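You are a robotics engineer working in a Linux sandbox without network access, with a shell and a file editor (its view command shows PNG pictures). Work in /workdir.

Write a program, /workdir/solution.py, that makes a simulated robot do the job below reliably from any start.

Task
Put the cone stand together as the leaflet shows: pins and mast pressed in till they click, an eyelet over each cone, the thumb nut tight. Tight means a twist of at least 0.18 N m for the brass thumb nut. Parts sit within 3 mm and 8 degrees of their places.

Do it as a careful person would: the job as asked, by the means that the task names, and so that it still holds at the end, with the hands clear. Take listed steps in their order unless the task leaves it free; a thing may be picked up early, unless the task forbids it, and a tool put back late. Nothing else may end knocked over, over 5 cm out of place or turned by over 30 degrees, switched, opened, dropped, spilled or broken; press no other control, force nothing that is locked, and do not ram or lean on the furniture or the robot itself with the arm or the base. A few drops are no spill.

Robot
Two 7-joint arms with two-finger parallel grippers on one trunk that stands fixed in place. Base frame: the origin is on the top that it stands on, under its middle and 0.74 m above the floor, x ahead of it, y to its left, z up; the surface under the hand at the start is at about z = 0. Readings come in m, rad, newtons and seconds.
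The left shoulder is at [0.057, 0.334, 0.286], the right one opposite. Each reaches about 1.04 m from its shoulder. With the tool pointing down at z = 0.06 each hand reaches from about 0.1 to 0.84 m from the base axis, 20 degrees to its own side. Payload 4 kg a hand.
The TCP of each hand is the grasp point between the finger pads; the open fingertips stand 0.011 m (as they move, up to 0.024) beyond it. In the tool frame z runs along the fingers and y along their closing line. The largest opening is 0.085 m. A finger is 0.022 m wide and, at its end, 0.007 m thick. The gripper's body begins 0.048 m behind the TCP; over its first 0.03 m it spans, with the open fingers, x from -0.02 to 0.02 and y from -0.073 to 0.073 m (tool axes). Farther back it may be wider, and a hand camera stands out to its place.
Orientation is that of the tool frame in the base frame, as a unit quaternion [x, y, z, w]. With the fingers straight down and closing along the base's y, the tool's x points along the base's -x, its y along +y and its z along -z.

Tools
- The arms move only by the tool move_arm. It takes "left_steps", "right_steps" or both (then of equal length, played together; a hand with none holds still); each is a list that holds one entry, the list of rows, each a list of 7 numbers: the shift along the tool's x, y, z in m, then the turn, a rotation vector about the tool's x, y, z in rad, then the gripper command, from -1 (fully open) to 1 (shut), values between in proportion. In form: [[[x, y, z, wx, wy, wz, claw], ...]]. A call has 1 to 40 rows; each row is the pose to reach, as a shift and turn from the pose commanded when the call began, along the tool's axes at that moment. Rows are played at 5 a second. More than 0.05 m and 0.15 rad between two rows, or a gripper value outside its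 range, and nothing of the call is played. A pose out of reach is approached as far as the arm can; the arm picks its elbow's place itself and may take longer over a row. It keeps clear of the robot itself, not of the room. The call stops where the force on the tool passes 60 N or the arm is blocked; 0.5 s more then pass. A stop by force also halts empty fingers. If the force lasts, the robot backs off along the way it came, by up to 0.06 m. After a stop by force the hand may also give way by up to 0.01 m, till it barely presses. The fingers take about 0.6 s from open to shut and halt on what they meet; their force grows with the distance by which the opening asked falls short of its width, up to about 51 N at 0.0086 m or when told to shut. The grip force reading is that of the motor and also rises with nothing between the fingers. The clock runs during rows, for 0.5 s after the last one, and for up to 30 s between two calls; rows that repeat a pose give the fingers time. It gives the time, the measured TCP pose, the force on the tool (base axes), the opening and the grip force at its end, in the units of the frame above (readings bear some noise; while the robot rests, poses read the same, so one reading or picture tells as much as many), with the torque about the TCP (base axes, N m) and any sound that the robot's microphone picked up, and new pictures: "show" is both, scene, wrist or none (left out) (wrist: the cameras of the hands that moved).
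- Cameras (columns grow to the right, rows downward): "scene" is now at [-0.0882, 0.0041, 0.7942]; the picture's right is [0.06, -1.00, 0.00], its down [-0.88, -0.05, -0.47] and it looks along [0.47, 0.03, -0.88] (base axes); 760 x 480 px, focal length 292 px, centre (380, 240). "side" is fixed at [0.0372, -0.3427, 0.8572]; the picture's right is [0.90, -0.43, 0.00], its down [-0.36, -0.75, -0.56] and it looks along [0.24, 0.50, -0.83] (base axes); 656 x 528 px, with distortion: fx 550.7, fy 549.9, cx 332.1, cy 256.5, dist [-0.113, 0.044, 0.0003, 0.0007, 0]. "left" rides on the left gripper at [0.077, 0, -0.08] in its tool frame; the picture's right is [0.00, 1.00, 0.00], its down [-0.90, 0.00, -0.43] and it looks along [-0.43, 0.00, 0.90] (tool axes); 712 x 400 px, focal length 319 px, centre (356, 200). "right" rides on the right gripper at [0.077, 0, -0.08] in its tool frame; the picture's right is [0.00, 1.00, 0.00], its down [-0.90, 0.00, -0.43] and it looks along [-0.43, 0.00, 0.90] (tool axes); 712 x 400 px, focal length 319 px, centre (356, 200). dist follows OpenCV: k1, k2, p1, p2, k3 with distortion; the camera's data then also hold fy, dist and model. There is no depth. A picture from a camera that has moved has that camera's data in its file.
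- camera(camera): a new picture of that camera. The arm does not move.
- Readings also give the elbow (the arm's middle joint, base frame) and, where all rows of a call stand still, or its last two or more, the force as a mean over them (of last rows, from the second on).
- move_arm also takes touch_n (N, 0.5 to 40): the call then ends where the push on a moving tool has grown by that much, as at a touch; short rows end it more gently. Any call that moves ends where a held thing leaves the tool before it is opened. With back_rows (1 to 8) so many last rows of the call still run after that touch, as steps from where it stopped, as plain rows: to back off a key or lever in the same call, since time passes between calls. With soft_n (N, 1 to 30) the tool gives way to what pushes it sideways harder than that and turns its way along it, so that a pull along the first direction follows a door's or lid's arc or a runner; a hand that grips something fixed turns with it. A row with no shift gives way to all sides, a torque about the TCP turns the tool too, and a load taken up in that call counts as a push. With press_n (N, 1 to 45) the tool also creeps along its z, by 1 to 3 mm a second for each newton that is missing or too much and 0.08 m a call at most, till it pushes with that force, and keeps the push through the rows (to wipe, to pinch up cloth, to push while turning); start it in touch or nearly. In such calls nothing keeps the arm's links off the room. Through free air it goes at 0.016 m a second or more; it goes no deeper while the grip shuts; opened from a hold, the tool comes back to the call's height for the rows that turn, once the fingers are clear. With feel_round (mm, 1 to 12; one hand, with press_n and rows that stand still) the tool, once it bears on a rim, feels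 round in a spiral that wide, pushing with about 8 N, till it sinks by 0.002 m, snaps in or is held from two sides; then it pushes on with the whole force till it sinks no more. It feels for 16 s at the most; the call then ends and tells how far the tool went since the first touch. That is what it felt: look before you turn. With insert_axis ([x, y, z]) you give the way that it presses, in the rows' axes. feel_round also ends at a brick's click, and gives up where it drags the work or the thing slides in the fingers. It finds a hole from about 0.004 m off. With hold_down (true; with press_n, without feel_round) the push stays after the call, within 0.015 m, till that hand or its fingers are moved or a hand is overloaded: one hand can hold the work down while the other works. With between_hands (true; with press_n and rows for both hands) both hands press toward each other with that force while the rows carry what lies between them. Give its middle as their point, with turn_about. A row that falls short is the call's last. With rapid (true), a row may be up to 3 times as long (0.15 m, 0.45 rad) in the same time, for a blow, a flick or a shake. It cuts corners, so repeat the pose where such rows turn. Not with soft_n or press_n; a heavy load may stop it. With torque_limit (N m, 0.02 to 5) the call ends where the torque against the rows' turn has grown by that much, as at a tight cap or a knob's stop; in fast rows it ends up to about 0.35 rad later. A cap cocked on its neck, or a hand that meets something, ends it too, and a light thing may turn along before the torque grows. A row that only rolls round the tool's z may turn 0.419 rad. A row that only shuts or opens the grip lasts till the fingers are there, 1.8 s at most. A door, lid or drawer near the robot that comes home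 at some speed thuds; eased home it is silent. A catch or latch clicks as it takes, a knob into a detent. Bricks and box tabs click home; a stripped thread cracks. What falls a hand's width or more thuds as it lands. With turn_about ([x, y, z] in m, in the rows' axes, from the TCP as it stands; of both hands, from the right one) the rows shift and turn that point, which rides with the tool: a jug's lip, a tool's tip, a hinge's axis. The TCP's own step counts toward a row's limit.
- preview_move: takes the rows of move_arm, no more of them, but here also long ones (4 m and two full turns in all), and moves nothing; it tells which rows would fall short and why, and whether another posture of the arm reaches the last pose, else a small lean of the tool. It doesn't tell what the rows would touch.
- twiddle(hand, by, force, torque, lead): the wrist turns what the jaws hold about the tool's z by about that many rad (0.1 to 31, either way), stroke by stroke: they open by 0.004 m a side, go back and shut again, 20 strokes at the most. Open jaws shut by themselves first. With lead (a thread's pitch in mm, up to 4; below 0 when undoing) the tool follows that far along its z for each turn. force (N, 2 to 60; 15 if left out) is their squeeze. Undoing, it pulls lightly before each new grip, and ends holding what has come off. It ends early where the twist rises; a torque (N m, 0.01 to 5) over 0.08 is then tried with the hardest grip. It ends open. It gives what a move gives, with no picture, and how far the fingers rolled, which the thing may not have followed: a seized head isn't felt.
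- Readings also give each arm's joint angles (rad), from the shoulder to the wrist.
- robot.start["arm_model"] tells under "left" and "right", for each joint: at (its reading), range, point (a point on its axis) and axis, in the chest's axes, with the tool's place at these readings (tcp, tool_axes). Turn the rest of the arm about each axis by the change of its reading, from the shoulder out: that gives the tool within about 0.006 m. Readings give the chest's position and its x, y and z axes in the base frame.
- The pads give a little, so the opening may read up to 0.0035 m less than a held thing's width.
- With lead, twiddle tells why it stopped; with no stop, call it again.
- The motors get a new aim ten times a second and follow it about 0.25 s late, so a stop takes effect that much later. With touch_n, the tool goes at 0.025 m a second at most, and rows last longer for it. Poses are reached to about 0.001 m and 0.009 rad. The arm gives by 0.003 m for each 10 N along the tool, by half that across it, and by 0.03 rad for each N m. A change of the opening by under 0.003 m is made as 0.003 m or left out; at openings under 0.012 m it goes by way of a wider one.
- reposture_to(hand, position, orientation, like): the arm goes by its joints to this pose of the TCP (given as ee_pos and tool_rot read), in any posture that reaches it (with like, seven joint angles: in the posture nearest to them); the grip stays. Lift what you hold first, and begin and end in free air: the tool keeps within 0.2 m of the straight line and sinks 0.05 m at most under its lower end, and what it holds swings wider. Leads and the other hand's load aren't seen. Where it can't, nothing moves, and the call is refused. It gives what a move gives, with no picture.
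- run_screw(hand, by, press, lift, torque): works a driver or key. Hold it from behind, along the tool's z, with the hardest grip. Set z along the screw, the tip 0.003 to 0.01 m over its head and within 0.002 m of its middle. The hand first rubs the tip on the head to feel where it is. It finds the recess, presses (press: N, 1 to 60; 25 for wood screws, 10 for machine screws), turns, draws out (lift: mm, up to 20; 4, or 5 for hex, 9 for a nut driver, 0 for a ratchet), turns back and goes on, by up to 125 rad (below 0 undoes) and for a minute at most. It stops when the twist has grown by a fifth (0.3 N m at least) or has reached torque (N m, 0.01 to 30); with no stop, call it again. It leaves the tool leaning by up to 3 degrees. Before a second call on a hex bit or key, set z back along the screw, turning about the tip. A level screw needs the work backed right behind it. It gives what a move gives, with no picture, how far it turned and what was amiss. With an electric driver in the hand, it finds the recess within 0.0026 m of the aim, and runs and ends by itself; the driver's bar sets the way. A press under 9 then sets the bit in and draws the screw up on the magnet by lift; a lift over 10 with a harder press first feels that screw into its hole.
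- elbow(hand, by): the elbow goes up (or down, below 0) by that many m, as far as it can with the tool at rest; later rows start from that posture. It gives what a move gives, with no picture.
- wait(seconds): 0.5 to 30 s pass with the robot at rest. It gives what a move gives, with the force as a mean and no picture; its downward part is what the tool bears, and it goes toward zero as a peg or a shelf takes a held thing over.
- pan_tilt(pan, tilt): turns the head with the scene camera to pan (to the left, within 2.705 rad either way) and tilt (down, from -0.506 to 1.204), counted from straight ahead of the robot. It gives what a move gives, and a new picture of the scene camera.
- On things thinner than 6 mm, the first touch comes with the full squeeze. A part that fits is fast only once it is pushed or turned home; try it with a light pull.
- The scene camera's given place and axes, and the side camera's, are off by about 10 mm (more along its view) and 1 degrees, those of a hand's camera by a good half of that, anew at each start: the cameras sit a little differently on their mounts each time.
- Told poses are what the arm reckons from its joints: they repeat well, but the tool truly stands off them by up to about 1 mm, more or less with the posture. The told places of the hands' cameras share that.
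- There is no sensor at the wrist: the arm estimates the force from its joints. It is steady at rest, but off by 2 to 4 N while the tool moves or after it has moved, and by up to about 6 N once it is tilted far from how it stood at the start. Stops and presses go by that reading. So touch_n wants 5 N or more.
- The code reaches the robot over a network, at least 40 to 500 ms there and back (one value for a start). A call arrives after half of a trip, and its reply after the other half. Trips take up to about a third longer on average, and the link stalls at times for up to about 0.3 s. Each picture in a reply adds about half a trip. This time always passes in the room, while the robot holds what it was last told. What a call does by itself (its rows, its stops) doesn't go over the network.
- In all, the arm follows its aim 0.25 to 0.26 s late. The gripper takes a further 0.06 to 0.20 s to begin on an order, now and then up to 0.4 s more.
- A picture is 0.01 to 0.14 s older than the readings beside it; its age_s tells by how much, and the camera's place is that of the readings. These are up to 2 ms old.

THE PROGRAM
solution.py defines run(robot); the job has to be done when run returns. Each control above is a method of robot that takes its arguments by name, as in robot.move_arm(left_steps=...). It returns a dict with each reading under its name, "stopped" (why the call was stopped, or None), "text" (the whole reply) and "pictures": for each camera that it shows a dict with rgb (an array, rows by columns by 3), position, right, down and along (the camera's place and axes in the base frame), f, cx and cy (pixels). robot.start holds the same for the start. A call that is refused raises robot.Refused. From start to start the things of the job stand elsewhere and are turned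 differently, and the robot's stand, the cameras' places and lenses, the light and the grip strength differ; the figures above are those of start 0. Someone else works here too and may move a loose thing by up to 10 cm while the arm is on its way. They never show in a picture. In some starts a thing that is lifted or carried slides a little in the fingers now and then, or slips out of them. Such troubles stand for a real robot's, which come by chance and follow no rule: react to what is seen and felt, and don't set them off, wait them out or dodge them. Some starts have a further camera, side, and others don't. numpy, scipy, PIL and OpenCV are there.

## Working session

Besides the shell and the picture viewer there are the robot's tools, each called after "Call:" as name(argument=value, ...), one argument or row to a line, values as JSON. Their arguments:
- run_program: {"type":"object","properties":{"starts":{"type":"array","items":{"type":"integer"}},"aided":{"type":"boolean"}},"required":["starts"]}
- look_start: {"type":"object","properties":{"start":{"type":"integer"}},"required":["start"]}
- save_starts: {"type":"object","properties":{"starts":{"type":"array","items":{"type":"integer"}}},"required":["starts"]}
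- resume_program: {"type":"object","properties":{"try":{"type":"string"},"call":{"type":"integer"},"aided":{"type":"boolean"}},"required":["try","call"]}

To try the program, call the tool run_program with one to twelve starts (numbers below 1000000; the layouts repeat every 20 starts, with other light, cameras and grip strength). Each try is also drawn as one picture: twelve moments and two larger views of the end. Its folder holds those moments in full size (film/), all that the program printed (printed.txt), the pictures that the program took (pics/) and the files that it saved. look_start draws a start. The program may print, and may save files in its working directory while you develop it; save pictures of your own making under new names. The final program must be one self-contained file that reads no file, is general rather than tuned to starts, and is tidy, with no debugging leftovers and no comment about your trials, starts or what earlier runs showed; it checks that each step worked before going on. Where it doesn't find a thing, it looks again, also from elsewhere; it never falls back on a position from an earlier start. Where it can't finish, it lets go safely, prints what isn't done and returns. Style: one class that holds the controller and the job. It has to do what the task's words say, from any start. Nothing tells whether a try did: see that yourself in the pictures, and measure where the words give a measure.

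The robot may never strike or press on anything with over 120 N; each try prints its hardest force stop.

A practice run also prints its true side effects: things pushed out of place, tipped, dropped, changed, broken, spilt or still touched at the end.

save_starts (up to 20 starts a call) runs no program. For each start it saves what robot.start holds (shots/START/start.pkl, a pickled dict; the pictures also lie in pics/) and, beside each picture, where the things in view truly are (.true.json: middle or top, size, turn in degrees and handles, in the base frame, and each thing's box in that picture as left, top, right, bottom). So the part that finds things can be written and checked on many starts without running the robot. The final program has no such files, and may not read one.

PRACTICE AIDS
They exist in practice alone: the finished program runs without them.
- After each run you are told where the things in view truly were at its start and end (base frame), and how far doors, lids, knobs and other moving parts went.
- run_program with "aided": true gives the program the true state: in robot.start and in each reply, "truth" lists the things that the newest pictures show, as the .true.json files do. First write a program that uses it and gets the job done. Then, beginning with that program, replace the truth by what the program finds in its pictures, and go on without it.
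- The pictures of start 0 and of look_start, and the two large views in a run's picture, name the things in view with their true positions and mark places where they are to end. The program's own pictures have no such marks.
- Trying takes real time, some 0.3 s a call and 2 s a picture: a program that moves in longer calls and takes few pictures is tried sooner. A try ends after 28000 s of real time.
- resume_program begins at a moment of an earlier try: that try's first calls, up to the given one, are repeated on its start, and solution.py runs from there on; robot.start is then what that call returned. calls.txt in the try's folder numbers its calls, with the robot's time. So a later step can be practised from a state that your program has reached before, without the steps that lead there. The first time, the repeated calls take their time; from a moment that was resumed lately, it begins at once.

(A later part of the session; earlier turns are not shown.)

```bash
cd /workdir; cat > lst.py <<'E'
import json,glob,pickle,sys
import numpy as np
for s in range(20):
    T={}
    for f in glob.glob(f'shots/{s}/pics/*.true.json'):
        for t in json.load(open(f))['things']:
            T[(t['name'],tuple(t['centre']))]=t
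    d=pickle.load(open(f'shots/{s}/start.pkl','rb'))
    print('== start',s,list(d['pictures']),d['left_ee_pos'],d['right_ee_pos'],d['head pan, tilt'],d['chest position'], [ (c,p['f'],p['rgb'].shape[:2]) for c,p in d['pictures'].items()])
    for k in sorted(T):
        t=T[k]
        print('   ',t['name'],t['centre'],t['size'],t['yaw'],t['tilt'],t['foot_top_z'])
E
python3 lst.py
```

```text
== start 0 ['scene', 'right', 'left', 'side'] [0.4507, 0.3033, 0.2884] [0.4517, -0.0858, 0.3009] [0.058, 1.075] [-0.0, 0.0001, 0.286] [('scene', 292.1, (480, 760)), ('right', 319.4, (400, 712)), ('left', 319.4, (400, 712)), ('side', 550.7, (528, 656))]
    blue large triangle patch [0.704, 0.314, 0.01] [0.092, 0.048, 0.019] -133.0 0 [0.0, 0.019]
    blue large triangle patch [0.775, 0.272, 0.01] [0.092, 0.048, 0.019] -133.0 0 [0.0, 0.019]
    brass thumb nut [0.317, -0.04, 0.009] [0.025, 0.025, 0.017] -104.0 0 [0.0, 0.017]
    cone stand base [0.24, 0.018, 0.018] [0.17, 0.11, 0.035] -131.0 0 [0.0, 0.035]
    cone stand leaflet [0.467, -0.156, 0.133] [0.42, 0.193, 0.265] -135.0 0 [0.0, 0.265]
    gold thread cone [0.421, -0.011, 0.033] [0.042, 0.041, 0.066] 49.0 0 [0.0, 0.066]
    parts block [0.384, 0.128, 0.016] [0.16, 0.06, 0.032] -24.0 0 [0.0, 0.032]
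    red small triangle patch [0.571, 0.414, 0.01] [0.046, 0.046, 0.019] -135.0 0 [0.0, 0.019]
    red small triangle patch [0.631, 0.474, 0.01] [0.046, 0.046, 0.019] -135.0 0 [0.0, 0.019]
    red small triangle patch [0.691, 0.534, 0.01] [0.046, 0.046, 0.019] -135.0 0 [0.0, 0.019]
    red thread cone [0.245, 0.225, 0.033] [0.042, 0.041, 0.066] -58.0 0 [0.0, 0.066]
    spool pin [0.334, 0.151, 0.057] [0.038, 0.038, 0.071] 66.0 0 [0.021, 0.092]
    spool pin [0.384, 0.128, 0.057] [0.038, 0.038, 0.071] 66.0 0 [0.021, 0.092]
    square mast [0.434, 0.106, 0.101] [0.012, 0.012, 0.186] -114.0 0 [0.008, 0.194]
    thread guide bar [0.203, -0.183, 0.005] [0.126, 0.02, 0.009] -88.0 0 [0.0, 0.009]
    yellow large triangle patch [0.665, 0.395, 0.01] [0.092, 0.048, 0.019] -138.0 0 [0.0, 0.019]
== start 1 ['scene', 'right', 'left', 'side'] [0.3903, 0.2435, 0.3049] [0.3681, -0.0757, 0.3384] [-0.108, 1.192] [-0.0001, 0.0001, 0.2857] [('scene', 325.1, (480, 760)), ('right', 319.4, (400, 712)), ('left', 319.4, (400, 712)), ('side', 644.1, (528, 656))]
    blue large triangle patch [0.669, 0.349, 0.01] [0.092, 0.048, 0.019] -133.0 0 [0.0, 0.019]
    brass thumb nut [0.148, 0.256, 0.009] [0.025, 0.025, 0.017] 77.0 0 [0.0, 0.017]
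    cone stand base [0.283, 0.036, 0.018] [0.17, 0.11, 0.035] 78.0 0 [0.0, 0.035]
    cone stand leaflet [0.48, -0.08, 0.133] [0.42, 0.193, 0.265] -136.0 0 [0.0, 0.265]
    gold thread cone [0.102, -0.131, 0.033] [0.042, 0.041, 0.066] 6.0 0 [0.0, 0.066]
    parts block [0.422, 0.19, 0.016] [0.16, 0.06, 0.032] -61.0 0 [0.0, 0.032]
    red small triangle patch [0.535, 0.45, 0.01] [0.046, 0.046, 0.019] -135.0 0 [0.0, 0.019]
    red thread cone [0.002, -0.211, 0.033] [0.042, 0.041, 0.066] 20.0 0 [0.0, 0.066]
    spool pin [0.395, 0.238, 0.057] [0.038, 0.038, 0.071] 29.0 0 [0.021, 0.092]
    spool pin [0.422, 0.19, 0.057] [0.038, 0.038, 0.071] 29.0 0 [0.021, 0.092]
    square mast [0.448, 0.142, 0.101] [0.012, 0.012, 0.186] -151.0 0 [0.008, 0.194]
    thread guide bar [0.103, 0.119, 0.005] [0.126, 0.02, 0.009] 53.0 0 [0.0, 0.009]
    yellow large triangle patch [0.63, 0.431, 0.01] [0.092, 0.048, 0.019] -138.0 0 [0.0, 0.019]
== start 2 ['scene', 'right', 'left', 'side'] [0.4576, 0.4285, 0.3621] [0.3758, -0.023, 0.3631] [-0.241, 0.951] [-0.0, -0.0, 0.2859] [('scene', 286.7, (480, 760)), ('right', 319.4, (400, 712)), ('left', 319.4, (400, 712)), ('side', 525.0, (528, 656))]
    blue large triangle patch [0.476, 0.57, 0.01] [0.092, 0.048, 0.019] -88.0 0 [0.0, 0.019]
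    blue large triangle patch [0.556, 0.59, 0.01] [0.092, 0.048, 0.019] -88.0 0 [0.0, 0.019]
    brass thumb nut [0.308, -0.155, 0.009] [0.025, 0.025, 0.017] 174.0 0 [0.0, 0.017]
    cone stand base [0.203, 0.161, 0.018] [0.17, 0.11, 0.035] 130.0 0 [0.0, 0.035]
    cone stand leaflet [0.648, 0.048, 0.133] [0.42, 0.193, 0.265] -90.0 0 [0.0, 0.265]
    gold thread cone [0.411, -0.215, 0.033] [0.042, 0.041, 0.066] -29.0 0 [0.0, 0.066]
    parts block [0.437, 0.252, 0.016] [0.16, 0.06, 0.032] 5.0 0 [0.0, 0.032]
    red small triangle patch [0.311, 0.546, 0.01] [0.046, 0.046, 0.019] -90.0 0 [0.0, 0.019]
    red small triangle patch [0.311, 0.631, 0.01] [0.046, 0.046, 0.019] -90.0 0 [0.0, 0.019]
    red thread cone [0.343, 0.034, 0.033] [0.042, 0.041, 0.066] -15.0 0 [0.0, 0.066]
    spool pin [0.383, 0.247, 0.057] [0.038, 0.038, 0.071] 95.0 0 [0.021, 0.092]
    spool pin [0.437, 0.252, 0.057] [0.038, 0.038, 0.071] 95.0 0 [0.021, 0.092]
    square mast [0.492, 0.257, 0.101] [0.012, 0.012, 0.186] -85.0 0 [0.008, 0.194]
    thread guide bar [0.485, 0.033, 0.005] [0.126, 0.02, 0.009] -71.0 0 [0.0, 0.009]
    yellow large triangle patch [0.391, 0.6, 0.01] [0.092, 0.048, 0.019] -93.0 0 [0.0, 0.019]
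    yellow large triangle patch [0.476, 0.7, 0.01] [0.092, 0.048, 0.019] -93.0 0 [0.0, 0.019]
== start 3 ['scene', 'right', 'left', 'side'] [0.5115, 0.4364, 0.3152] [0.3766, -0.0064, 0.362] [-0.127, 1.093] [0.0002, -0.0, 0.2859] [('scene', 291.0, (480, 760)), ('right', 319.4, (400, 712)), ('left', 319.4, (400, 712)), ('side', 644.1, (528, 656))]
    blue large triangle patch [0.426, 0.52, 0.01] [0.092, 0.048, 0.019] -88.0 0 [0.0, 0.019]
    blue large triangle patch [0.506, 0.54, 0.01] [0.092, 0.048, 0.019] -88.0 0 [0.0, 0.019]
    brass thumb nut [0.318, -0.341, 0.009] [0.025, 0.025, 0.017] 83.0 0 [0.0, 0.017]
    cone stand base [0.296, 0.057, 0.018] [0.17, 0.11, 0.035] 159.0 0 [0.0, 0.035]
    cone stand leaflet [0.576, 0.017, 0.133] [0.42, 0.193, 0.265] -86.0 0 [0.0, 0.265]
    gold thread cone [0.268, -0.126, 0.033] [0.042, 0.041, 0.066] 73.0 0 [0.0, 0.066]
    parts block [0.349, 0.253, 0.016] [0.16, 0.06, 0.032] 7.0 0 [0.0, 0.032]
    red small triangle patch [0.261, 0.496, 0.01] [0.046, 0.046, 0.019] -90.0 0 [0.0, 0.019]
    red small triangle patch [0.261, 0.581, 0.01] [0.046, 0.046, 0.019] -90.0 0 [0.0, 0.019]
    red thread cone [0.383, -0.228, 0.033] [0.042, 0.041, 0.066] 2.0 0 [0.0, 0.066]
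    spool pin [0.295, 0.246, 0.057] [0.038, 0.038, 0.071] 97.0 0 [0.021, 0.092]
    spool pin [0.349, 0.253, 0.057] [0.038, 0.038, 0.071] 97.0 0 [0.021, 0.092]
    square mast [0.404, 0.26, 0.101] [0.012, 0.012, 0.186] -83.0 0 [0.008, 0.194]
    thread guide bar [0.372, -0.062, 0.005] [0.126, 0.02, 0.009] -168.0 0 [0.0, 0.009]
    yellow large triangle patch [0.341, 0.55, 0.01] [0.092, 0.048, 0.019] -93.0 0 [0.0, 0.019]
    yellow large triangle patch [0.426, 0.65, 0.01] [0.092, 0.048, 0.019] -93.0 0 [0.0, 0.019]
== start 4 ['scene', 'right', 'left', 'side'] [0.4675, 0.413, 0.2641] [0.4565, -0.0555, 0.2585] [0.405, 1.023] [0.0, -0.0, 0.2856] [('scene', 353.1, (480, 760)), ('right', 319.4, (400, 712)), ('left', 319.4, (400, 712)), ('side', 630.9, (528, 656))]
    blue large triangle patch [0.74, 0.349, 0.01] [0.092, 0.048, 0.019] -133.0 0 [0.0, 0.019]
    brass thumb nut [0.257, 0.163, 0.009] [0.025, 0.025, 0.017] -46.0 0 [0.0, 0.017]
    cone stand base [0.328, 0.104, 0.018] [0.17, 0.11, 0.035] -135.0 0 [0.0, 0.035]
    cone stand leaflet [0.527, -0.049, 0.133] [0.42, 0.193, 0.265] -134.0 0 [0.0, 0.265]
    gold thread cone [0.277, -0.035, 0.033] [0.042, 0.041, 0.066] 51.0 0 [0.0, 0.066]
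    parts block [0.471, 0.22, 0.016] [0.16, 0.06, 0.032] -61.0 0 [0.0, 0.032]
    red small triangle patch [0.606, 0.45, 0.01] [0.046, 0.046, 0.019] -135.0 0 [0.0, 0.019]
    red small triangle patch [0.666, 0.51, 0.01] [0.046, 0.046, 0.019] -135.0 0 [0.0, 0.019]
    red small triangle patch [0.726, 0.57, 0.01] [0.046, 0.046, 0.019] -135.0 0 [0.0, 0.019]
    red small triangle patch [0.786, 0.51, 0.01] [0.046, 0.046, 0.019] -135.0 0 [0.0, 0.019]
    red thread cone [0.103, 0.079, 0.033] [0.042, 0.041, 0.066] 54.0 0 [0.0, 0.066]
    spool pin [0.444, 0.268, 0.057] [0.038, 0.038, 0.071] 29.0 0 [0.021, 0.092]
    spool pin [0.471, 0.22, 0.057] [0.038, 0.038, 0.071] 29.0 0 [0.021, 0.092]
    square mast [0.497, 0.172, 0.101] [0.012, 0.012, 0.186] -151.0 0 [0.008, 0.194]
    thread guide bar [0.42, 0.05, 0.005] [0.126, 0.02, 0.009] -117.0 0 [0.0, 0.009]
    yellow large triangle patch [0.701, 0.431, 0.01] [0.092, 0.048, 0.019] -138.0 0 [0.0, 0.019]
== start 5 ['scene', 'right', 'left', 'side'] [0.4598, -0.0062, 0.3657] [0.4502, -0.4929, 0.3099] [-0.656, 1.028] [-0.0001, 0.0, 0.2856] [('scene', 338.0, (480, 760)), ('right', 319.4, (400, 712)), ('left', 319.4, (400, 712)), ('side', 446.3, (528, 656))]
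    blue large triangle patch [0.476, 0.17, 0.01] [0.092, 0.048, 0.019] -88.0 0 [0.0, 0.019]
    blue large triangle patch [0.556, 0.19, 0.01] [0.092, 0.048, 0.019] -88.0 0 [0.0, 0.019]
    brass thumb nut [0.488, -0.55, 0.009] [0.025, 0.025, 0.017] -137.0 0 [0.0, 0.017]
    cone stand base [0.313, -0.356, 0.018] [0.17, 0.11, 0.035] -91.0 0 [0.0, 0.035]
    cone stand leaflet [0.641, -0.33, 0.133] [0.42, 0.193, 0.265] -90.0 0 [0.0, 0.265]
    gold thread cone [0.422, -0.514, 0.033] [0.042, 0.041, 0.066] -4.0 0 [0.0, 0.066]
    parts block [0.427, -0.175, 0.016] [0.16, 0.06, 0.032] 9.0 0 [0.0, 0.032]
    red small triangle patch [0.311, 0.146, 0.01] [0.046, 0.046, 0.019] -90.0 0 [0.0, 0.019]
    red thread cone [0.449, -0.401, 0.033] [0.042, 0.041, 0.066] -151.0 0 [0.0, 0.066]
    spool pin [0.373, -0.184, 0.057] [0.038, 0.038, 0.071] 99.0 0 [0.021, 0.092]
    spool pin [0.427, -0.175, 0.057] [0.038, 0.038, 0.071] 99.0 0 [0.021, 0.092]
    square mast [0.481, -0.166, 0.101] [0.012, 0.012, 0.186] -81.0 0 [0.008, 0.194]
    thread guide bar [0.233, -0.638, 0.005] [0.126, 0.02, 0.009] -134.0 0 [0.0, 0.009]
    yellow large triangle patch [0.391, 0.2, 0.01] [0.092, 0.048, 0.019] -93.0 0 [0.0, 0.019]
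== start 6 ['scene', 'right', 'left', 'side'] [0.5349, 0.0943, 0.2558] [0.3638, -0.2806, 0.3441] [0.003, 1.194] [0.0, -0.0001, 0.2858] [('scene', 297.5, (480, 760)), ('right', 319.4, (400, 712)), ('left', 319.4, (400, 712)), ('side', 597.7, (528, 656))]
    blue large triangle patch [0.426, 0.32, 0.01] [0.092, 0.048, 0.019] -88.0 0 [0.0, 0.019]
    blue large triangle patch [0.506, 0.34, 0.01] [0.092, 0.048, 0.019] -88.0 0 [0.0, 0.019]
    brass thumb nut [0.418, -0.408, 0.009] [0.025, 0.025, 0.017] 39.0 0 [0.0, 0.017]
    cone stand base [0.244, -0.137, 0.018] [0.17, 0.11, 0.035] 105.0 0 [0.0, 0.035]
    cone stand leaflet [0.59, -0.208, 0.133] [0.42, 0.193, 0.265] -93.0 0 [0.0, 0.265]
    gold thread cone [0.374, -0.185, 0.033] [0.042, 0.041, 0.066] -106.0 0 [0.0, 0.066]
    parts block [0.35, 0.066, 0.016] [0.16, 0.06, 0.032] -8.0 0 [0.0, 0.032]
    red small triangle patch [0.261, 0.296, 0.01] [0.046, 0.046, 0.019] -90.0 0 [0.0, 0.019]
    red thread cone [0.473, -0.495, 0.033] [0.042, 0.041, 0.066] 49.0 0 [0.0, 0.066]
    spool pin [0.296, 0.074, 0.057] [0.038, 0.038, 0.071] 82.0 0 [0.021, 0.092]
    spool pin [0.35, 0.066, 0.057] [0.038, 0.038, 0.071] 82.0 0 [0.021, 0.092]
    square mast [0.405, 0.059, 0.101] [0.012, 0.012, 0.186] -98.0 0 [0.008, 0.194]
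    thread guide bar [0.258, -0.311, 0.005] [0.126, 0.02, 0.009] 1.0 0 [0.0, 0.009]
    yellow large triangle patch [0.341, 0.35, 0.01] [0.092, 0.048, 0.019] -93.0 0 [0.0, 0.019]
== start 7 ['scene', 'right', 'left', 'side'] [0.4847, 0.494, 0.3347] [0.3761, -0.0073, 0.2863] [0.475, 1.129] [-0.0002, -0.0001, 0.2858] [('scene', 357.2, (480, 760)), ('right', 319.4, (400, 712)), ('left', 319.4, (400, 712)), ('side', 644.1, (528, 656))]
    blue large triangle patch [0.704, 0.385, 0.01] [0.092, 0.048, 0.019] -133.0 0 [0.0, 0.019]
    brass thumb nut [0.364, 0.159, 0.009] [0.025, 0.025, 0.017] 125.0 0 [0.0, 0.017]
    cone stand base [0.286, 0.074, 0.018] [0.17, 0.11, 0.035] -42.0 0 [0.0, 0.035]
    cone stand leaflet [0.49, -0.058, 0.133] [0.42, 0.193, 0.265] -136.0 0 [0.0, 0.265]
    gold thread cone [0.141, -0.164, 0.033] [0.042, 0.041, 0.066] -56.0 0 [0.0, 0.066]
    parts block [0.368, 0.31, 0.016] [0.16, 0.06, 0.032] -12.0 0 [0.0, 0.032]
    red small triangle patch [0.571, 0.485, 0.01] [0.046, 0.046, 0.019] -135.0 0 [0.0, 0.019]
    red small triangle patch [0.631, 0.545, 0.01] [0.046, 0.046, 0.019] -135.0 0 [0.0, 0.019]
    red small triangle patch [0.691, 0.605, 0.01] [0.046, 0.046, 0.019] -135.0 0 [0.0, 0.019]
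    red small triangle patch [0.751, 0.545, 0.01] [0.046, 0.046, 0.019] -135.0 0 [0.0, 0.019]
    red thread cone [0.207, -0.072, 0.033] [0.042, 0.041, 0.066] -103.0 0 [0.0, 0.066]
    spool pin [0.314, 0.322, 0.057] [0.038, 0.038, 0.071] 78.0 0 [0.021, 0.092]
    spool pin [0.368, 0.31, 0.057] [0.038, 0.038, 0.071] 78.0 0 [0.021, 0.092]
    square mast [0.421, 0.299, 0.101] [0.012, 0.012, 0.186] -102.0 0 [0.008, 0.194]
    thread guide bar [0.055, 0.107, 0.005] [0.126, 0.02, 0.009] -41.0 0 [0.0, 0.009]
    yellow large triangle patch [0.665, 0.466, 0.01] [0.092, 0.048, 0.019] -138.0 0 [0.0, 0.019]
== start 8 ['scene', 'right', 'left', 'side'] [0.4118, 0.6296, 0.2771] [0.3695, 0.0707, 0.3502] [0.253, 1.073] [0.0, 0.0002, 0.2858] [('scene', 295.9, (480, 760)), ('right', 319.4, (400, 712)), ('left', 319.4, (400, 712)), ('side', 595.8, (528, 656))]
    blue large triangle patch [0.426, 0.62, 0.01] [0.092, 0.048, 0.019] -88.0 0 [0.0, 0.019]
    blue large triangle patch [0.505, 0.64, 0.01] [0.092, 0.048, 0.019] -88.0 0 [0.0, 0.019]
    brass thumb nut [0.293, 0.054, 0.009] [0.025, 0.025, 0.017] -51.0 0 [0.0, 0.017]
    cone stand base [0.292, 0.191, 0.018] [0.17, 0.11, 0.035] -5.0 0 [0.0, 0.035]
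    cone stand leaflet [0.572, 0.073, 0.133] [0.42, 0.193, 0.265] -96.0 0 [0.0, 0.265]
    gold thread cone [0.258, -0.016, 0.033] [0.042, 0.041, 0.066] -1.0 0 [0.0, 0.066]
    parts block [0.27, 0.357, 0.016] [0.16, 0.06, 0.032] 37.0 0 [0.0, 0.032]
    red small triangle patch [0.26, 0.597, 0.01] [0.046, 0.046, 0.019] -90.0 0 [0.0, 0.019]
    red small triangle patch [0.345, 0.767, 0.01] [0.046, 0.046, 0.019] -90.0 0 [0.0, 0.019]
    red thread cone [0.358, 0.054, 0.033] [0.042, 0.041, 0.066] -16.0 0 [0.0, 0.066]
    spool pin [0.226, 0.324, 0.057] [0.038, 0.038, 0.071] 127.0 0 [0.021, 0.092]
    spool pin [0.27, 0.357, 0.057] [0.038, 0.038, 0.071] 127.0 0 [0.021, 0.092]
    square mast [0.314, 0.391, 0.101] [0.012, 0.012, 0.186] -53.0 0 [0.008, 0.194]
    thread guide bar [0.25, -0.112, 0.005] [0.126, 0.02, 0.009] -127.0 0 [0.0, 0.009]
    yellow large triangle patch [0.34, 0.65, 0.01] [0.092, 0.048, 0.019] -93.0 0 [0.0, 0.019]
    yellow large triangle patch [0.425, 0.75, 0.01] [0.092, 0.048, 0.019] -93.0 0 [0.0, 0.019]
== start 9 ['scene', 'right', 'left', 'side'] [0.4318, 0.3305, 0.3291] [0.3746, -0.0291, 0.2713] [0.251, 1.143] [-0.0001, 0.0, 0.2858] [('scene', 284.6, (480, 760)), ('right', 319.4, (400, 712)), ('left', 319.4, (400, 712)), ('side', 550.5, (528, 656))]
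    blue large triangle patch [0.669, 0.279, 0.01] [0.092, 0.048, 0.019] -133.0 0 [0.0, 0.019]
    brass thumb nut [0.267, -0.116, 0.009] [0.025, 0.025, 0.017] -15.0 0 [0.0, 0.017]
    cone stand base [0.231, 0.009, 0.018] [0.17, 0.11, 0.035] -135.0 0 [0.0, 0.035]
    cone stand leaflet [0.454, -0.131, 0.133] [0.42, 0.193, 0.265] -134.0 0 [0.0, 0.265]
    gold thread cone [0.375, -0.01, 0.033] [0.042, 0.041, 0.066] -120.0 0 [0.0, 0.066]
    parts block [0.364, 0.227, 0.016] [0.16, 0.06, 0.032] -9.0 0 [0.0, 0.032]
    red small triangle patch [0.535, 0.379, 0.01] [0.046, 0.046, 0.019] -135.0 0 [0.0, 0.019]
< truncated lines 155-165 >
...angle patch [0.426, 0.52, 0.01] [0.092, 0.048, 0.019] -88.0 0 [0.0, 0.019]
    blue large triangle patch [0.506, 0.54, 0.01] [0.092, 0.048, 0.019] -88.0 0 [0.0, 0.019]
    brass thumb nut [0.384, 0.16, 0.009] [0.025, 0.025, 0.017] 83.0 0 [0.0, 0.017]
    cone stand base [0.236, 0.072, 0.018] [0.17, 0.11, 0.035] 119.0 0 [0.0, 0.035]
    cone stand leaflet [0.569, 0.028, 0.133] [0.42, 0.193, 0.265] -89.0 0 [0.0, 0.265]
    gold thread cone [0.335, -0.24, 0.033] [0.042, 0.041, 0.066] -132.0 0 [0.0, 0.066]
    parts block [0.35, 0.241, 0.016] [0.16, 0.06, 0.032] 6.0 0 [0.0, 0.032]
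    red small triangle patch [0.261, 0.496, 0.01] [0.046, 0.046, 0.019] -90.0 0 [0.0, 0.019]
    red small triangle patch [0.261, 0.581, 0.01] [0.046, 0.046, 0.019] -90.0 0 [0.0, 0.019]
    red thread cone [0.222, -0.095, 0.033] [0.042, 0.041, 0.066] 141.0 0 [0.0, 0.066]
    spool pin [0.296, 0.235, 0.057] [0.038, 0.038, 0.071] 96.0 0 [0.021, 0.092]
    spool pin [0.35, 0.241, 0.057] [0.038, 0.038, 0.071] 96.0 0 [0.021, 0.092]
    square mast [0.405, 0.247, 0.101] [0.012, 0.012, 0.186] -84.0 0 [0.008, 0.194]
    thread guide bar [0.165, -0.223, 0.005] [0.126, 0.02, 0.009] -51.0 0 [0.0, 0.009]
    yellow large triangle patch [0.341, 0.55, 0.01] [0.092, 0.048, 0.019] -93.0 0 [0.0, 0.019]
    yellow large triangle patch [0.426, 0.65, 0.01] [0.092, 0.048, 0.019] -93.0 0 [0.0, 0.019]
== start 11 ['scene', 'right', 'left', 'side'] [0.4194, 0.3453, 0.3257] [0.3765, 0.0093, 0.2783] [0.094, 1.121] [-0.0001, 0.0001, 0.2857] [('scene', 395.0, (480, 760)), ('right', 319.4, (400, 712)), ('left', 319.4, (400, 712)), ('side', 487.4, (528, 656))]
    blue large triangle patch [0.74, 0.349, 0.01] [0.092, 0.048, 0.019] -133.0 0 [0.0, 0.019]
    brass thumb nut [0.245, -0.064, 0.009] [0.025, 0.025, 0.017] 37.0 0 [0.0, 0.017]
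    cone stand base [0.291, 0.115, 0.018] [0.17, 0.11, 0.035] 33.0 0 [0.0, 0.035]
    cone stand leaflet [0.522, -0.093, 0.133] [0.42, 0.193, 0.265] -136.0 0 [0.0, 0.265]
    gold thread cone [0.326, -0.031, 0.033] [0.042, 0.041, 0.066] 25.0 0 [0.0, 0.066]
    parts block [0.443, 0.234, 0.016] [0.16, 0.06, 0.032] -48.0 0 [0.0, 0.032]
    red small triangle patch [0.606, 0.45, 0.01] [0.046, 0.046, 0.019] -135.0 0 [0.0, 0.019]
    red small triangle patch [0.666, 0.51, 0.01] [0.046, 0.046, 0.019] -135.0 0 [0.0, 0.019]
    red thread cone [0.468, 0.091, 0.033] [0.042, 0.041, 0.066] 159.0 0 [0.0, 0.066]
    spool pin [0.405, 0.274, 0.057] [0.038, 0.038, 0.071] 42.0 0 [0.021, 0.092]
    spool pin [0.443, 0.234, 0.057] [0.038, 0.038, 0.071] 42.0 0 [0.021, 0.092]
    square mast [0.48, 0.193, 0.101] [0.012, 0.012, 0.186] -138.0 0 [0.008, 0.194]
    thread guide bar [0.081, -0.025, 0.005] [0.126, 0.02, 0.009] -133.0 0 [0.0, 0.009]
    yellow large triangle patch [0.701, 0.431, 0.01] [0.092, 0.048, 0.019] -138.0 0 [0.0, 0.019]
== start 12 ['scene', 'right', 'left', 'side'] [0.5631, 0.4026, 0.2641] [0.4486, -0.1007, 0.2989] [-0.106, 1.134] [0.0, -0.0001, 0.2858] [('scene', 303.5, (480, 760)), ('right', 319.4, (400, 712)), ('left', 319.4, (400, 712)), ('side', 508.0, (528, 656))]
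    blue large triangle patch [0.426, 0.52, 0.01] [0.092, 0.048, 0.019] -88.0 0 [0.0, 0.019]
    blue large triangle patch [0.506, 0.54, 0.01] [0.092, 0.048, 0.019] -88.0 0 [0.0, 0.019]
    brass thumb nut [0.352, -0.127, 0.009] [0.025, 0.025, 0.017] 130.0 0 [0.0, 0.017]
    cone stand base [0.303, 0.014, 0.018] [0.17, 0.11, 0.035] 33.0 0 [0.0, 0.035]
    cone stand leaflet [0.591, 0.029, 0.133] [0.42, 0.193, 0.265] -90.0 0 [0.0, 0.265]
    gold thread cone [0.235, -0.161, 0.033] [0.042, 0.041, 0.066] 81.0 0 [0.0, 0.066]
    parts block [0.252, 0.21, 0.016] [0.16, 0.06, 0.032] 5.0 0 [0.0, 0.032]
    red small triangle patch [0.26, 0.497, 0.01] [0.046, 0.046, 0.019] -90.0 0 [0.0, 0.019]
    red thread cone [0.129, -0.054, 0.033] [0.042, 0.041, 0.066] 160.0 0 [0.0, 0.066]
    spool pin [0.197, 0.205, 0.057] [0.038, 0.038, 0.071] 95.0 0 [0.021, 0.092]
    spool pin [0.252, 0.21, 0.057] [0.038, 0.038, 0.071] 95.0 0 [0.021, 0.092]
    square mast [0.307, 0.215, 0.101] [0.012, 0.012, 0.186] -85.0 0 [0.008, 0.194]
    thread guide bar [0.353, -0.254, 0.005] [0.126, 0.02, 0.009] -166.0 0 [0.0, 0.009]
    yellow large triangle patch [0.341, 0.55, 0.01] [0.092, 0.048, 0.019] -93.0 0 [0.0, 0.019]
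== start 13 ['scene', 'right', 'left', 'side'] [0.4362, 0.3241, 0.3168] [0.4539, -0.0739, 0.3621] [0.255, 0.939] [-0.0001, 0.0002, 0.2857] [('scene', 395.2, (480, 760)), ('right', 319.4, (400, 712)), ('left', 319.4, (400, 712)), ('side', 583.8, (528, 656))]
    blue large triangle patch [0.476, 0.47, 0.01] [0.092, 0.048, 0.019] -88.0 0 [0.0, 0.019]
    blue large triangle patch [0.556, 0.49, 0.01] [0.092, 0.048, 0.019] -88.0 0 [0.0, 0.019]
    brass thumb nut [0.264, -0.177, 0.009] [0.025, 0.025, 0.017] 85.0 0 [0.0, 0.017]
    cone stand base [0.387, 0.039, 0.018] [0.17, 0.11, 0.035] -26.0 0 [0.0, 0.035]
    cone stand leaflet [0.631, -0.102, 0.133] [0.42, 0.193, 0.265] -89.0 0 [0.0, 0.265]
    gold thread cone [0.443, -0.094, 0.033] [0.042, 0.041, 0.066] 172.0 0 [0.0, 0.066]
    parts block [0.325, 0.206, 0.016] [0.16, 0.06, 0.032] 8.0 0 [0.0, 0.032]
    red small triangle patch [0.31, 0.447, 0.01] [0.046, 0.046, 0.019] -90.0 0 [0.0, 0.019]
    red small triangle patch [0.31, 0.532, 0.01] [0.046, 0.046, 0.019] -90.0 0 [0.0, 0.019]
    red thread cone [0.45, -0.242, 0.033] [0.042, 0.041, 0.066] -52.0 0 [0.0, 0.066]
    spool pin [0.27, 0.198, 0.057] [0.038, 0.038, 0.071] 98.0 0 [0.021, 0.092]
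    spool pin [0.325, 0.206, 0.057] [0.038, 0.038, 0.071] 98.0 0 [0.021, 0.092]
    square mast [0.379, 0.214, 0.101] [0.012, 0.012, 0.186] -82.0 0 [0.008, 0.194]
    thread guide bar [0.225, 0.01, 0.005] [0.126, 0.02, 0.009] 55.0 0 [0.0, 0.009]
    yellow large triangle patch [0.391, 0.5, 0.01] [0.092, 0.048, 0.019] -93.0 0 [0.0, 0.019]
    yellow large triangle patch [0.476, 0.6, 0.01] [0.092, 0.048, 0.019] -93.0 0 [0.0, 0.019]
== start 14 ['scene', 'right', 'left', 'side'] [0.4364, 0.1447, 0.3166] [0.4788, -0.257, 0.3025] [-0.232, 1.061] [-0.0, -0.0, 0.2858] [('scene', 328.5, (480, 760)), ('right', 319.4, (400, 712)), ('left', 319.4, (400, 712)), ('side', 644.1, (528, 656))]
    blue large triangle patch [0.476, 0.37, 0.01] [0.092, 0.048, 0.019] -88.0 0 [0.0, 0.019]
    blue large triangle patch [0.556, 0.39, 0.01] [0.092, 0.048, 0.019] -88.0 0 [0.0, 0.019]
    brass thumb nut [0.431, -0.254, 0.009] [0.025, 0.025, 0.017] 60.0 0 [0.0, 0.017]
    cone stand base [0.218, -0.082, 0.018] [0.17, 0.11, 0.035] -141.0 0 [0.0, 0.035]
    cone stand leaflet [0.642, -0.165, 0.133] [0.42, 0.193, 0.265] -92.0 0 [0.0, 0.265]
    gold thread cone [0.389, -0.131, 0.033] [0.042, 0.041, 0.066] 99.0 0 [0.0, 0.066]
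    parts block [0.437, 0.056, 0.016] [0.16, 0.06, 0.032] 13.0 0 [0.0, 0.032]
    red small triangle patch [0.31, 0.347, 0.01] [0.046, 0.046, 0.019] -90.0 0 [0.0, 0.019]
    red small triangle patch [0.31, 0.432, 0.01] [0.046, 0.046, 0.019] -90.0 0 [0.0, 0.019]
    red thread cone [0.461, -0.055, 0.033] [0.042, 0.041, 0.066] -7.0 0 [0.0, 0.066]
    spool pin [0.383, 0.043, 0.057] [0.038, 0.038, 0.071] 103.0 0 [0.021, 0.092]
    spool pin [0.437, 0.056, 0.057] [0.038, 0.038, 0.071] 103.0 0 [0.021, 0.092]
    square mast [0.49, 0.068, 0.101] [0.012, 0.012, 0.186] -77.0 0 [0.008, 0.194]
    thread guide bar [0.239, -0.371, 0.005] [0.126, 0.02, 0.009] 81.0 0 [0.0, 0.009]
    yellow large triangle patch [0.391, 0.4, 0.01] [0.092, 0.048, 0.019] -93.0 0 [0.0, 0.019]
== start 15 ['scene', 'right', 'left', 'side'] [0.4561, 0.5749, 0.2736] [0.3761, 0.0122, 0.2824] [0.084, 1.127] [0.0, -0.0, 0.2857] [('scene', 296.4, (480, 760)), ('right', 319.4, (400, 712)), ('left', 319.4, (400, 712)), ('side', 592.2, (528, 656))]
    brass thumb nut [0.184, -0.197, 0.009] [0.025, 0.025, 0.017] -20.0 0 [0.0, 0.017]
    cone stand base [0.283, 0.187, 0.018] [0.17, 0.11, 0.035] -63.0 0 [0.0, 0.035]
    cone stand leaflet [0.512, -0.04, 0.133] [0.42, 0.193, 0.265] -132.0 0 [0.0, 0.265]
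    gold thread cone [0.104, 0.18, 0.033] [0.042, 0.041, 0.066] -119.0 0 [0.0, 0.066]
    green square patch [0.662, 0.72, 0.01] [0.049, 0.049, 0.019] -132.0 0 [0.0, 0.019]
    parts block [0.431, 0.262, 0.016] [0.16, 0.06, 0.032] -28.0 0 [0.0, 0.032]
    red small triangle patch [0.571, 0.485, 0.01] [0.046, 0.046, 0.019] -135.0 0 [0.0, 0.019]
    red small triangle patch [0.631, 0.545, 0.01] [0.046, 0.046, 0.019] -135.0 0 [0.0, 0.019]
    red small triangle patch [0.691, 0.605, 0.01] [0.046, 0.046, 0.019] -135.0 0 [0.0, 0.019]
    red small triangle patch [0.751, 0.545, 0.01] [0.046, 0.046, 0.019] -135.0 0 [0.0, 0.019]
    red thread cone [0.258, -0.046, 0.033] [0.042, 0.041, 0.066] -72.0 0 [0.0, 0.066]
    spool pin [0.383, 0.288, 0.057] [0.038, 0.038, 0.071] 62.0 0 [0.021, 0.092]
    spool pin [0.431, 0.262, 0.057] [0.038, 0.038, 0.071] 62.0 0 [0.021, 0.092]
    square mast [0.48, 0.236, 0.101] [0.012, 0.012, 0.186] -118.0 0 [0.008, 0.194]
    thread guide bar [0.074, -0.15, 0.005] [0.126, 0.02, 0.009] 99.0 0 [0.0, 0.009]
    yellow large triangle patch [0.665, 0.466, 0.01] [0.092, 0.048, 0.019] -138.0 0 [0.0, 0.019]
== start 16 ['scene', 'right', 'left', 'side'] [0.5065, 0.4088, 0.3258] [0.3763, 0.006, 0.3346] [0.035, 1.101] [-0.0001, 0.0002, 0.2858] [('scene', 338.2, (480, 760)), ('right', 319.4, (400, 712)), ('left', 319.4, (400, 712)), ('side', 644.1, (528, 656))]
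    blue large triangle patch [0.376, 0.57, 0.01] [0.092, 0.048, 0.019] -88.0 0 [0.0, 0.019]
    blue large triangle patch [0.456, 0.59, 0.01] [0.092, 0.048, 0.019] -88.0 0 [0.0, 0.019]
    brass thumb nut [0.133, 0.084, 0.009] [0.025, 0.025, 0.017] 167.0 0 [0.0, 0.017]
    cone stand base [0.317, 0.082, 0.018] [0.17, 0.11, 0.035] -110.0 0 [0.0, 0.035]
    cone stand leaflet [0.54, 0.11, 0.133] [0.42, 0.193, 0.265] -92.0 0 [0.0, 0.265]
    gold thread cone [0.368, -0.151, 0.033] [0.042, 0.041, 0.066] -82.0 0 [0.0, 0.066]
    parts block [0.306, 0.291, 0.016] [0.16, 0.06, 0.032] 20.0 0 [0.0, 0.032]
    red thread cone [0.171, -0.088, 0.033] [0.042, 0.041, 0.066] -102.0 0 [0.0, 0.066]
    spool pin [0.254, 0.273, 0.057] [0.038, 0.038, 0.071] 110.0 0 [0.021, 0.092]
    spool pin [0.306, 0.291, 0.057] [0.038, 0.038, 0.071] 110.0 0 [0.021, 0.092]
    square mast [0.358, 0.31, 0.101] [0.012, 0.012, 0.186] -70.0 0 [0.008, 0.194]
    thread guide bar [0.207, -0.219, 0.005] [0.126, 0.02, 0.009] 30.0 0 [0.0, 0.009]
== start 17 ['scene', 'right', 'left', 'side'] [0.5213, 0.4373, 0.2763] [0.3695, -0.0701, 0.3426] [-0.305, 1.15] [0.0001, -0.0, 0.2857] [('scene', 283.2, (480, 760)), ('right', 319.4, (400, 712)), ('left', 319.4, (400, 712)), ('side', 644.1, (528, 656))]
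    blue large triangle patch [0.704, 0.314, 0.01] [0.092, 0.048, 0.019] -133.0 0 [0.0, 0.019]
    brass thumb nut [0.114, 0.056, 0.009] [0.025, 0.025, 0.017] 150.0 0 [0.0, 0.017]
    cone stand base [0.272, 0.035, 0.018] [0.17, 0.11, 0.035] 39.0 0 [0.0, 0.035]
    cone stand leaflet [0.482, -0.148, 0.133] [0.42, 0.193, 0.265] -134.0 0 [0.0, 0.265]
    gold thread cone [0.41, -0.009, 0.033] [0.042, 0.041, 0.066] 116.0 0 [0.0, 0.066]
    green square patch [0.662, 0.649, 0.01] [0.049, 0.049, 0.019] -132.0 0 [0.0, 0.019]
    red small triangle patch [0.571, 0.414, 0.01] [0.046, 0.046, 0.019] -135.0 0 [0.0, 0.019]
    red small triangle patch [0.631, 0.474, 0.01] [0.046, 0.046, 0.019] -135.0 0 [0.0, 0.019]
    red small triangle patch [0.691, 0.534, 0.01] [0.046, 0.046, 0.019] -135.0 0 [0.0, 0.019]
    red small triangle patch [0.751, 0.474, 0.01] [0.046, 0.046, 0.019] -135.0 0 [0.0, 0.019]
    red thread cone [0.076, -0.091, 0.033] [0.042, 0.041, 0.066] -130.0 0 [0.0, 0.066]
    spool pin [0.391, 0.239, 0.057] [0.038, 0.038, 0.071] 11.0 0 [0.021, 0.092]
    spool pin [0.401, 0.185, 0.057] [0.038, 0.038, 0.071] 11.0 0 [0.021, 0.092]
    square mast [0.411, 0.131, 0.101] [0.012, 0.012, 0.186] -169.0 0 [0.008, 0.194]
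    thread guide bar [0.111, -0.164, 0.005] [0.126, 0.02, 0.009] 53.0 0 [0.0, 0.009]
    yellow large triangle patch [0.665, 0.395, 0.01] [0.092, 0.048, 0.019] -138.0 0 [0.0, 0.019]
== start 18 ['scene', 'right', 'left', 'side'] [0.4301, 0.4082, 0.3494] [0.3756, -0.0179, 0.2734] [0.152, 1.201] [0.0001, 0.0001, 0.2859] [('scene', 393.2, (480, 760)), ('right', 319.4, (400, 712)), ('left', 319.4, (400, 712)), ('side', 630.6, (528, 656))]
    blue large triangle patch [0.376, 0.57, 0.01] [0.092, 0.048, 0.019] -88.0 0 [0.0, 0.019]
    blue large triangle patch [0.456, 0.59, 0.01] [0.092, 0.048, 0.019] -88.0 0 [0.0, 0.019]
    brass thumb nut [0.122, 0.09, 0.009] [0.025, 0.025, 0.017] -20.0 0 [0.0, 0.017]
    cone stand base [0.264, 0.065, 0.018] [0.17, 0.11, 0.035] -97.0 0 [0.0, 0.035]
    cone stand leaflet [0.539, 0.054, 0.133] [0.42, 0.193, 0.265] -91.0 0 [0.0, 0.265]
    gold thread cone [0.44, -0.25, 0.033] [0.042, 0.041, 0.066] 135.0 0 [0.0, 0.066]
    parts block [0.248, 0.286, 0.016] [0.16, 0.06, 0.032] -25.0 0 [0.0, 0.032]
    red thread cone [0.392, 0.063, 0.033] [0.042, 0.041, 0.066] -63.0 0 [0.0, 0.066]
    spool pin [0.198, 0.308, 0.057] [0.038, 0.038, 0.071] 65.0 0 [0.021, 0.092]
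    spool pin [0.248, 0.286, 0.057] [0.038, 0.038, 0.071] 65.0 0 [0.021, 0.092]
    square mast [0.298, 0.263, 0.101] [0.012, 0.012, 0.186] -115.0 0 [0.008, 0.194]
    thread guide bar [0.157, -0.149, 0.005] [0.126, 0.02, 0.009] -120.0 0 [0.0, 0.009]
    yellow large triangle patch [0.291, 0.6, 0.01] [0.092, 0.048, 0.019] -93.0 0 [0.0, 0.019]
== start 19 ['scene', 'right', 'left', 'side'] [0.457, 0.2936, 0.2851] [0.4561, -0.0556, 0.2769] [-0.04, 1.098] [0.0001, -0.0002, 0.2858] [('scene', 349.9, (480, 760)), ('right', 319.4, (400, 712)), ('left', 319.4, (400, 712)), ('side', 644.1, (528, 656))]
    blue large triangle patch [0.426, 0.52, 0.01] [0.092, 0.048, 0.019] -88.0 0 [0.0, 0.019]
    blue large triangle patch [0.506, 0.54, 0.01] [0.092, 0.048, 0.019] -88.0 0 [0.0, 0.019]
    brass thumb nut [0.538, -0.252, 0.009] [0.025, 0.025, 0.017] -169.0 0 [0.0, 0.017]
    cone stand base [0.231, 0.053, 0.018] [0.17, 0.11, 0.035] -86.0 0 [0.0, 0.035]
    cone stand leaflet [0.586, 0.031, 0.133] [0.42, 0.193, 0.265] -92.0 0 [0.0, 0.265]
    gold thread cone [0.459, -0.221, 0.033] [0.042, 0.041, 0.066] 92.0 0 [0.0, 0.066]
    parts block [0.311, 0.235, 0.016] [0.16, 0.06, 0.032] -2.0 0 [0.0, 0.032]
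    red small triangle patch [0.26, 0.497, 0.01] [0.046, 0.046, 0.019] -90.0 0 [0.0, 0.019]
    red thread cone [0.406, 0.131, 0.033] [0.042, 0.041, 0.066] 5.0 0 [0.0, 0.066]
    spool pin [0.256, 0.237, 0.057] [0.038, 0.038, 0.071] 88.0 0 [0.021, 0.092]
    spool pin [0.311, 0.235, 0.057] [0.038, 0.038, 0.071] 88.0 0 [0.021, 0.092]
    square mast [0.366, 0.233, 0.101] [0.012, 0.012, 0.186] -92.0 0 [0.008, 0.194]
    thread guide bar [0.403, -0.121, 0.005] [0.126, 0.02, 0.009] -57.0 0 [0.0, 0.009]
    yellow large triangle patch [0.341, 0.55, 0.01] [0.092, 0.048, 0.019] -93.0 0 [0.0, 0.019]
```

```bash
cd /workdir; mkdir -p v; python3 -c "
import cv2,numpy as np
for k,cam in enumerate(['scene']):
  for part in range(2):
    ims=[cv2.imread(f'shots/{s}/pics/000_{cam}.png') for s in range(part*6,part*6+6)]
    cv2.imwrite(f'v/{cam}{part}.png',np.vstack([np.hstack(ims[i:i+2]) for i in (0,2,4)]))
  for part in range(2):
    ims=[cv2.imread(f'shots/{s}/pics/000_right.png') for s in range(part*6,part*6+6)]
    cv2.imwrite(f'v/right{part}.png',np.vstack([np.hstack(ims[i:i+2]) for i in (0,2,4)]))
"
```

```text
(no output)
```

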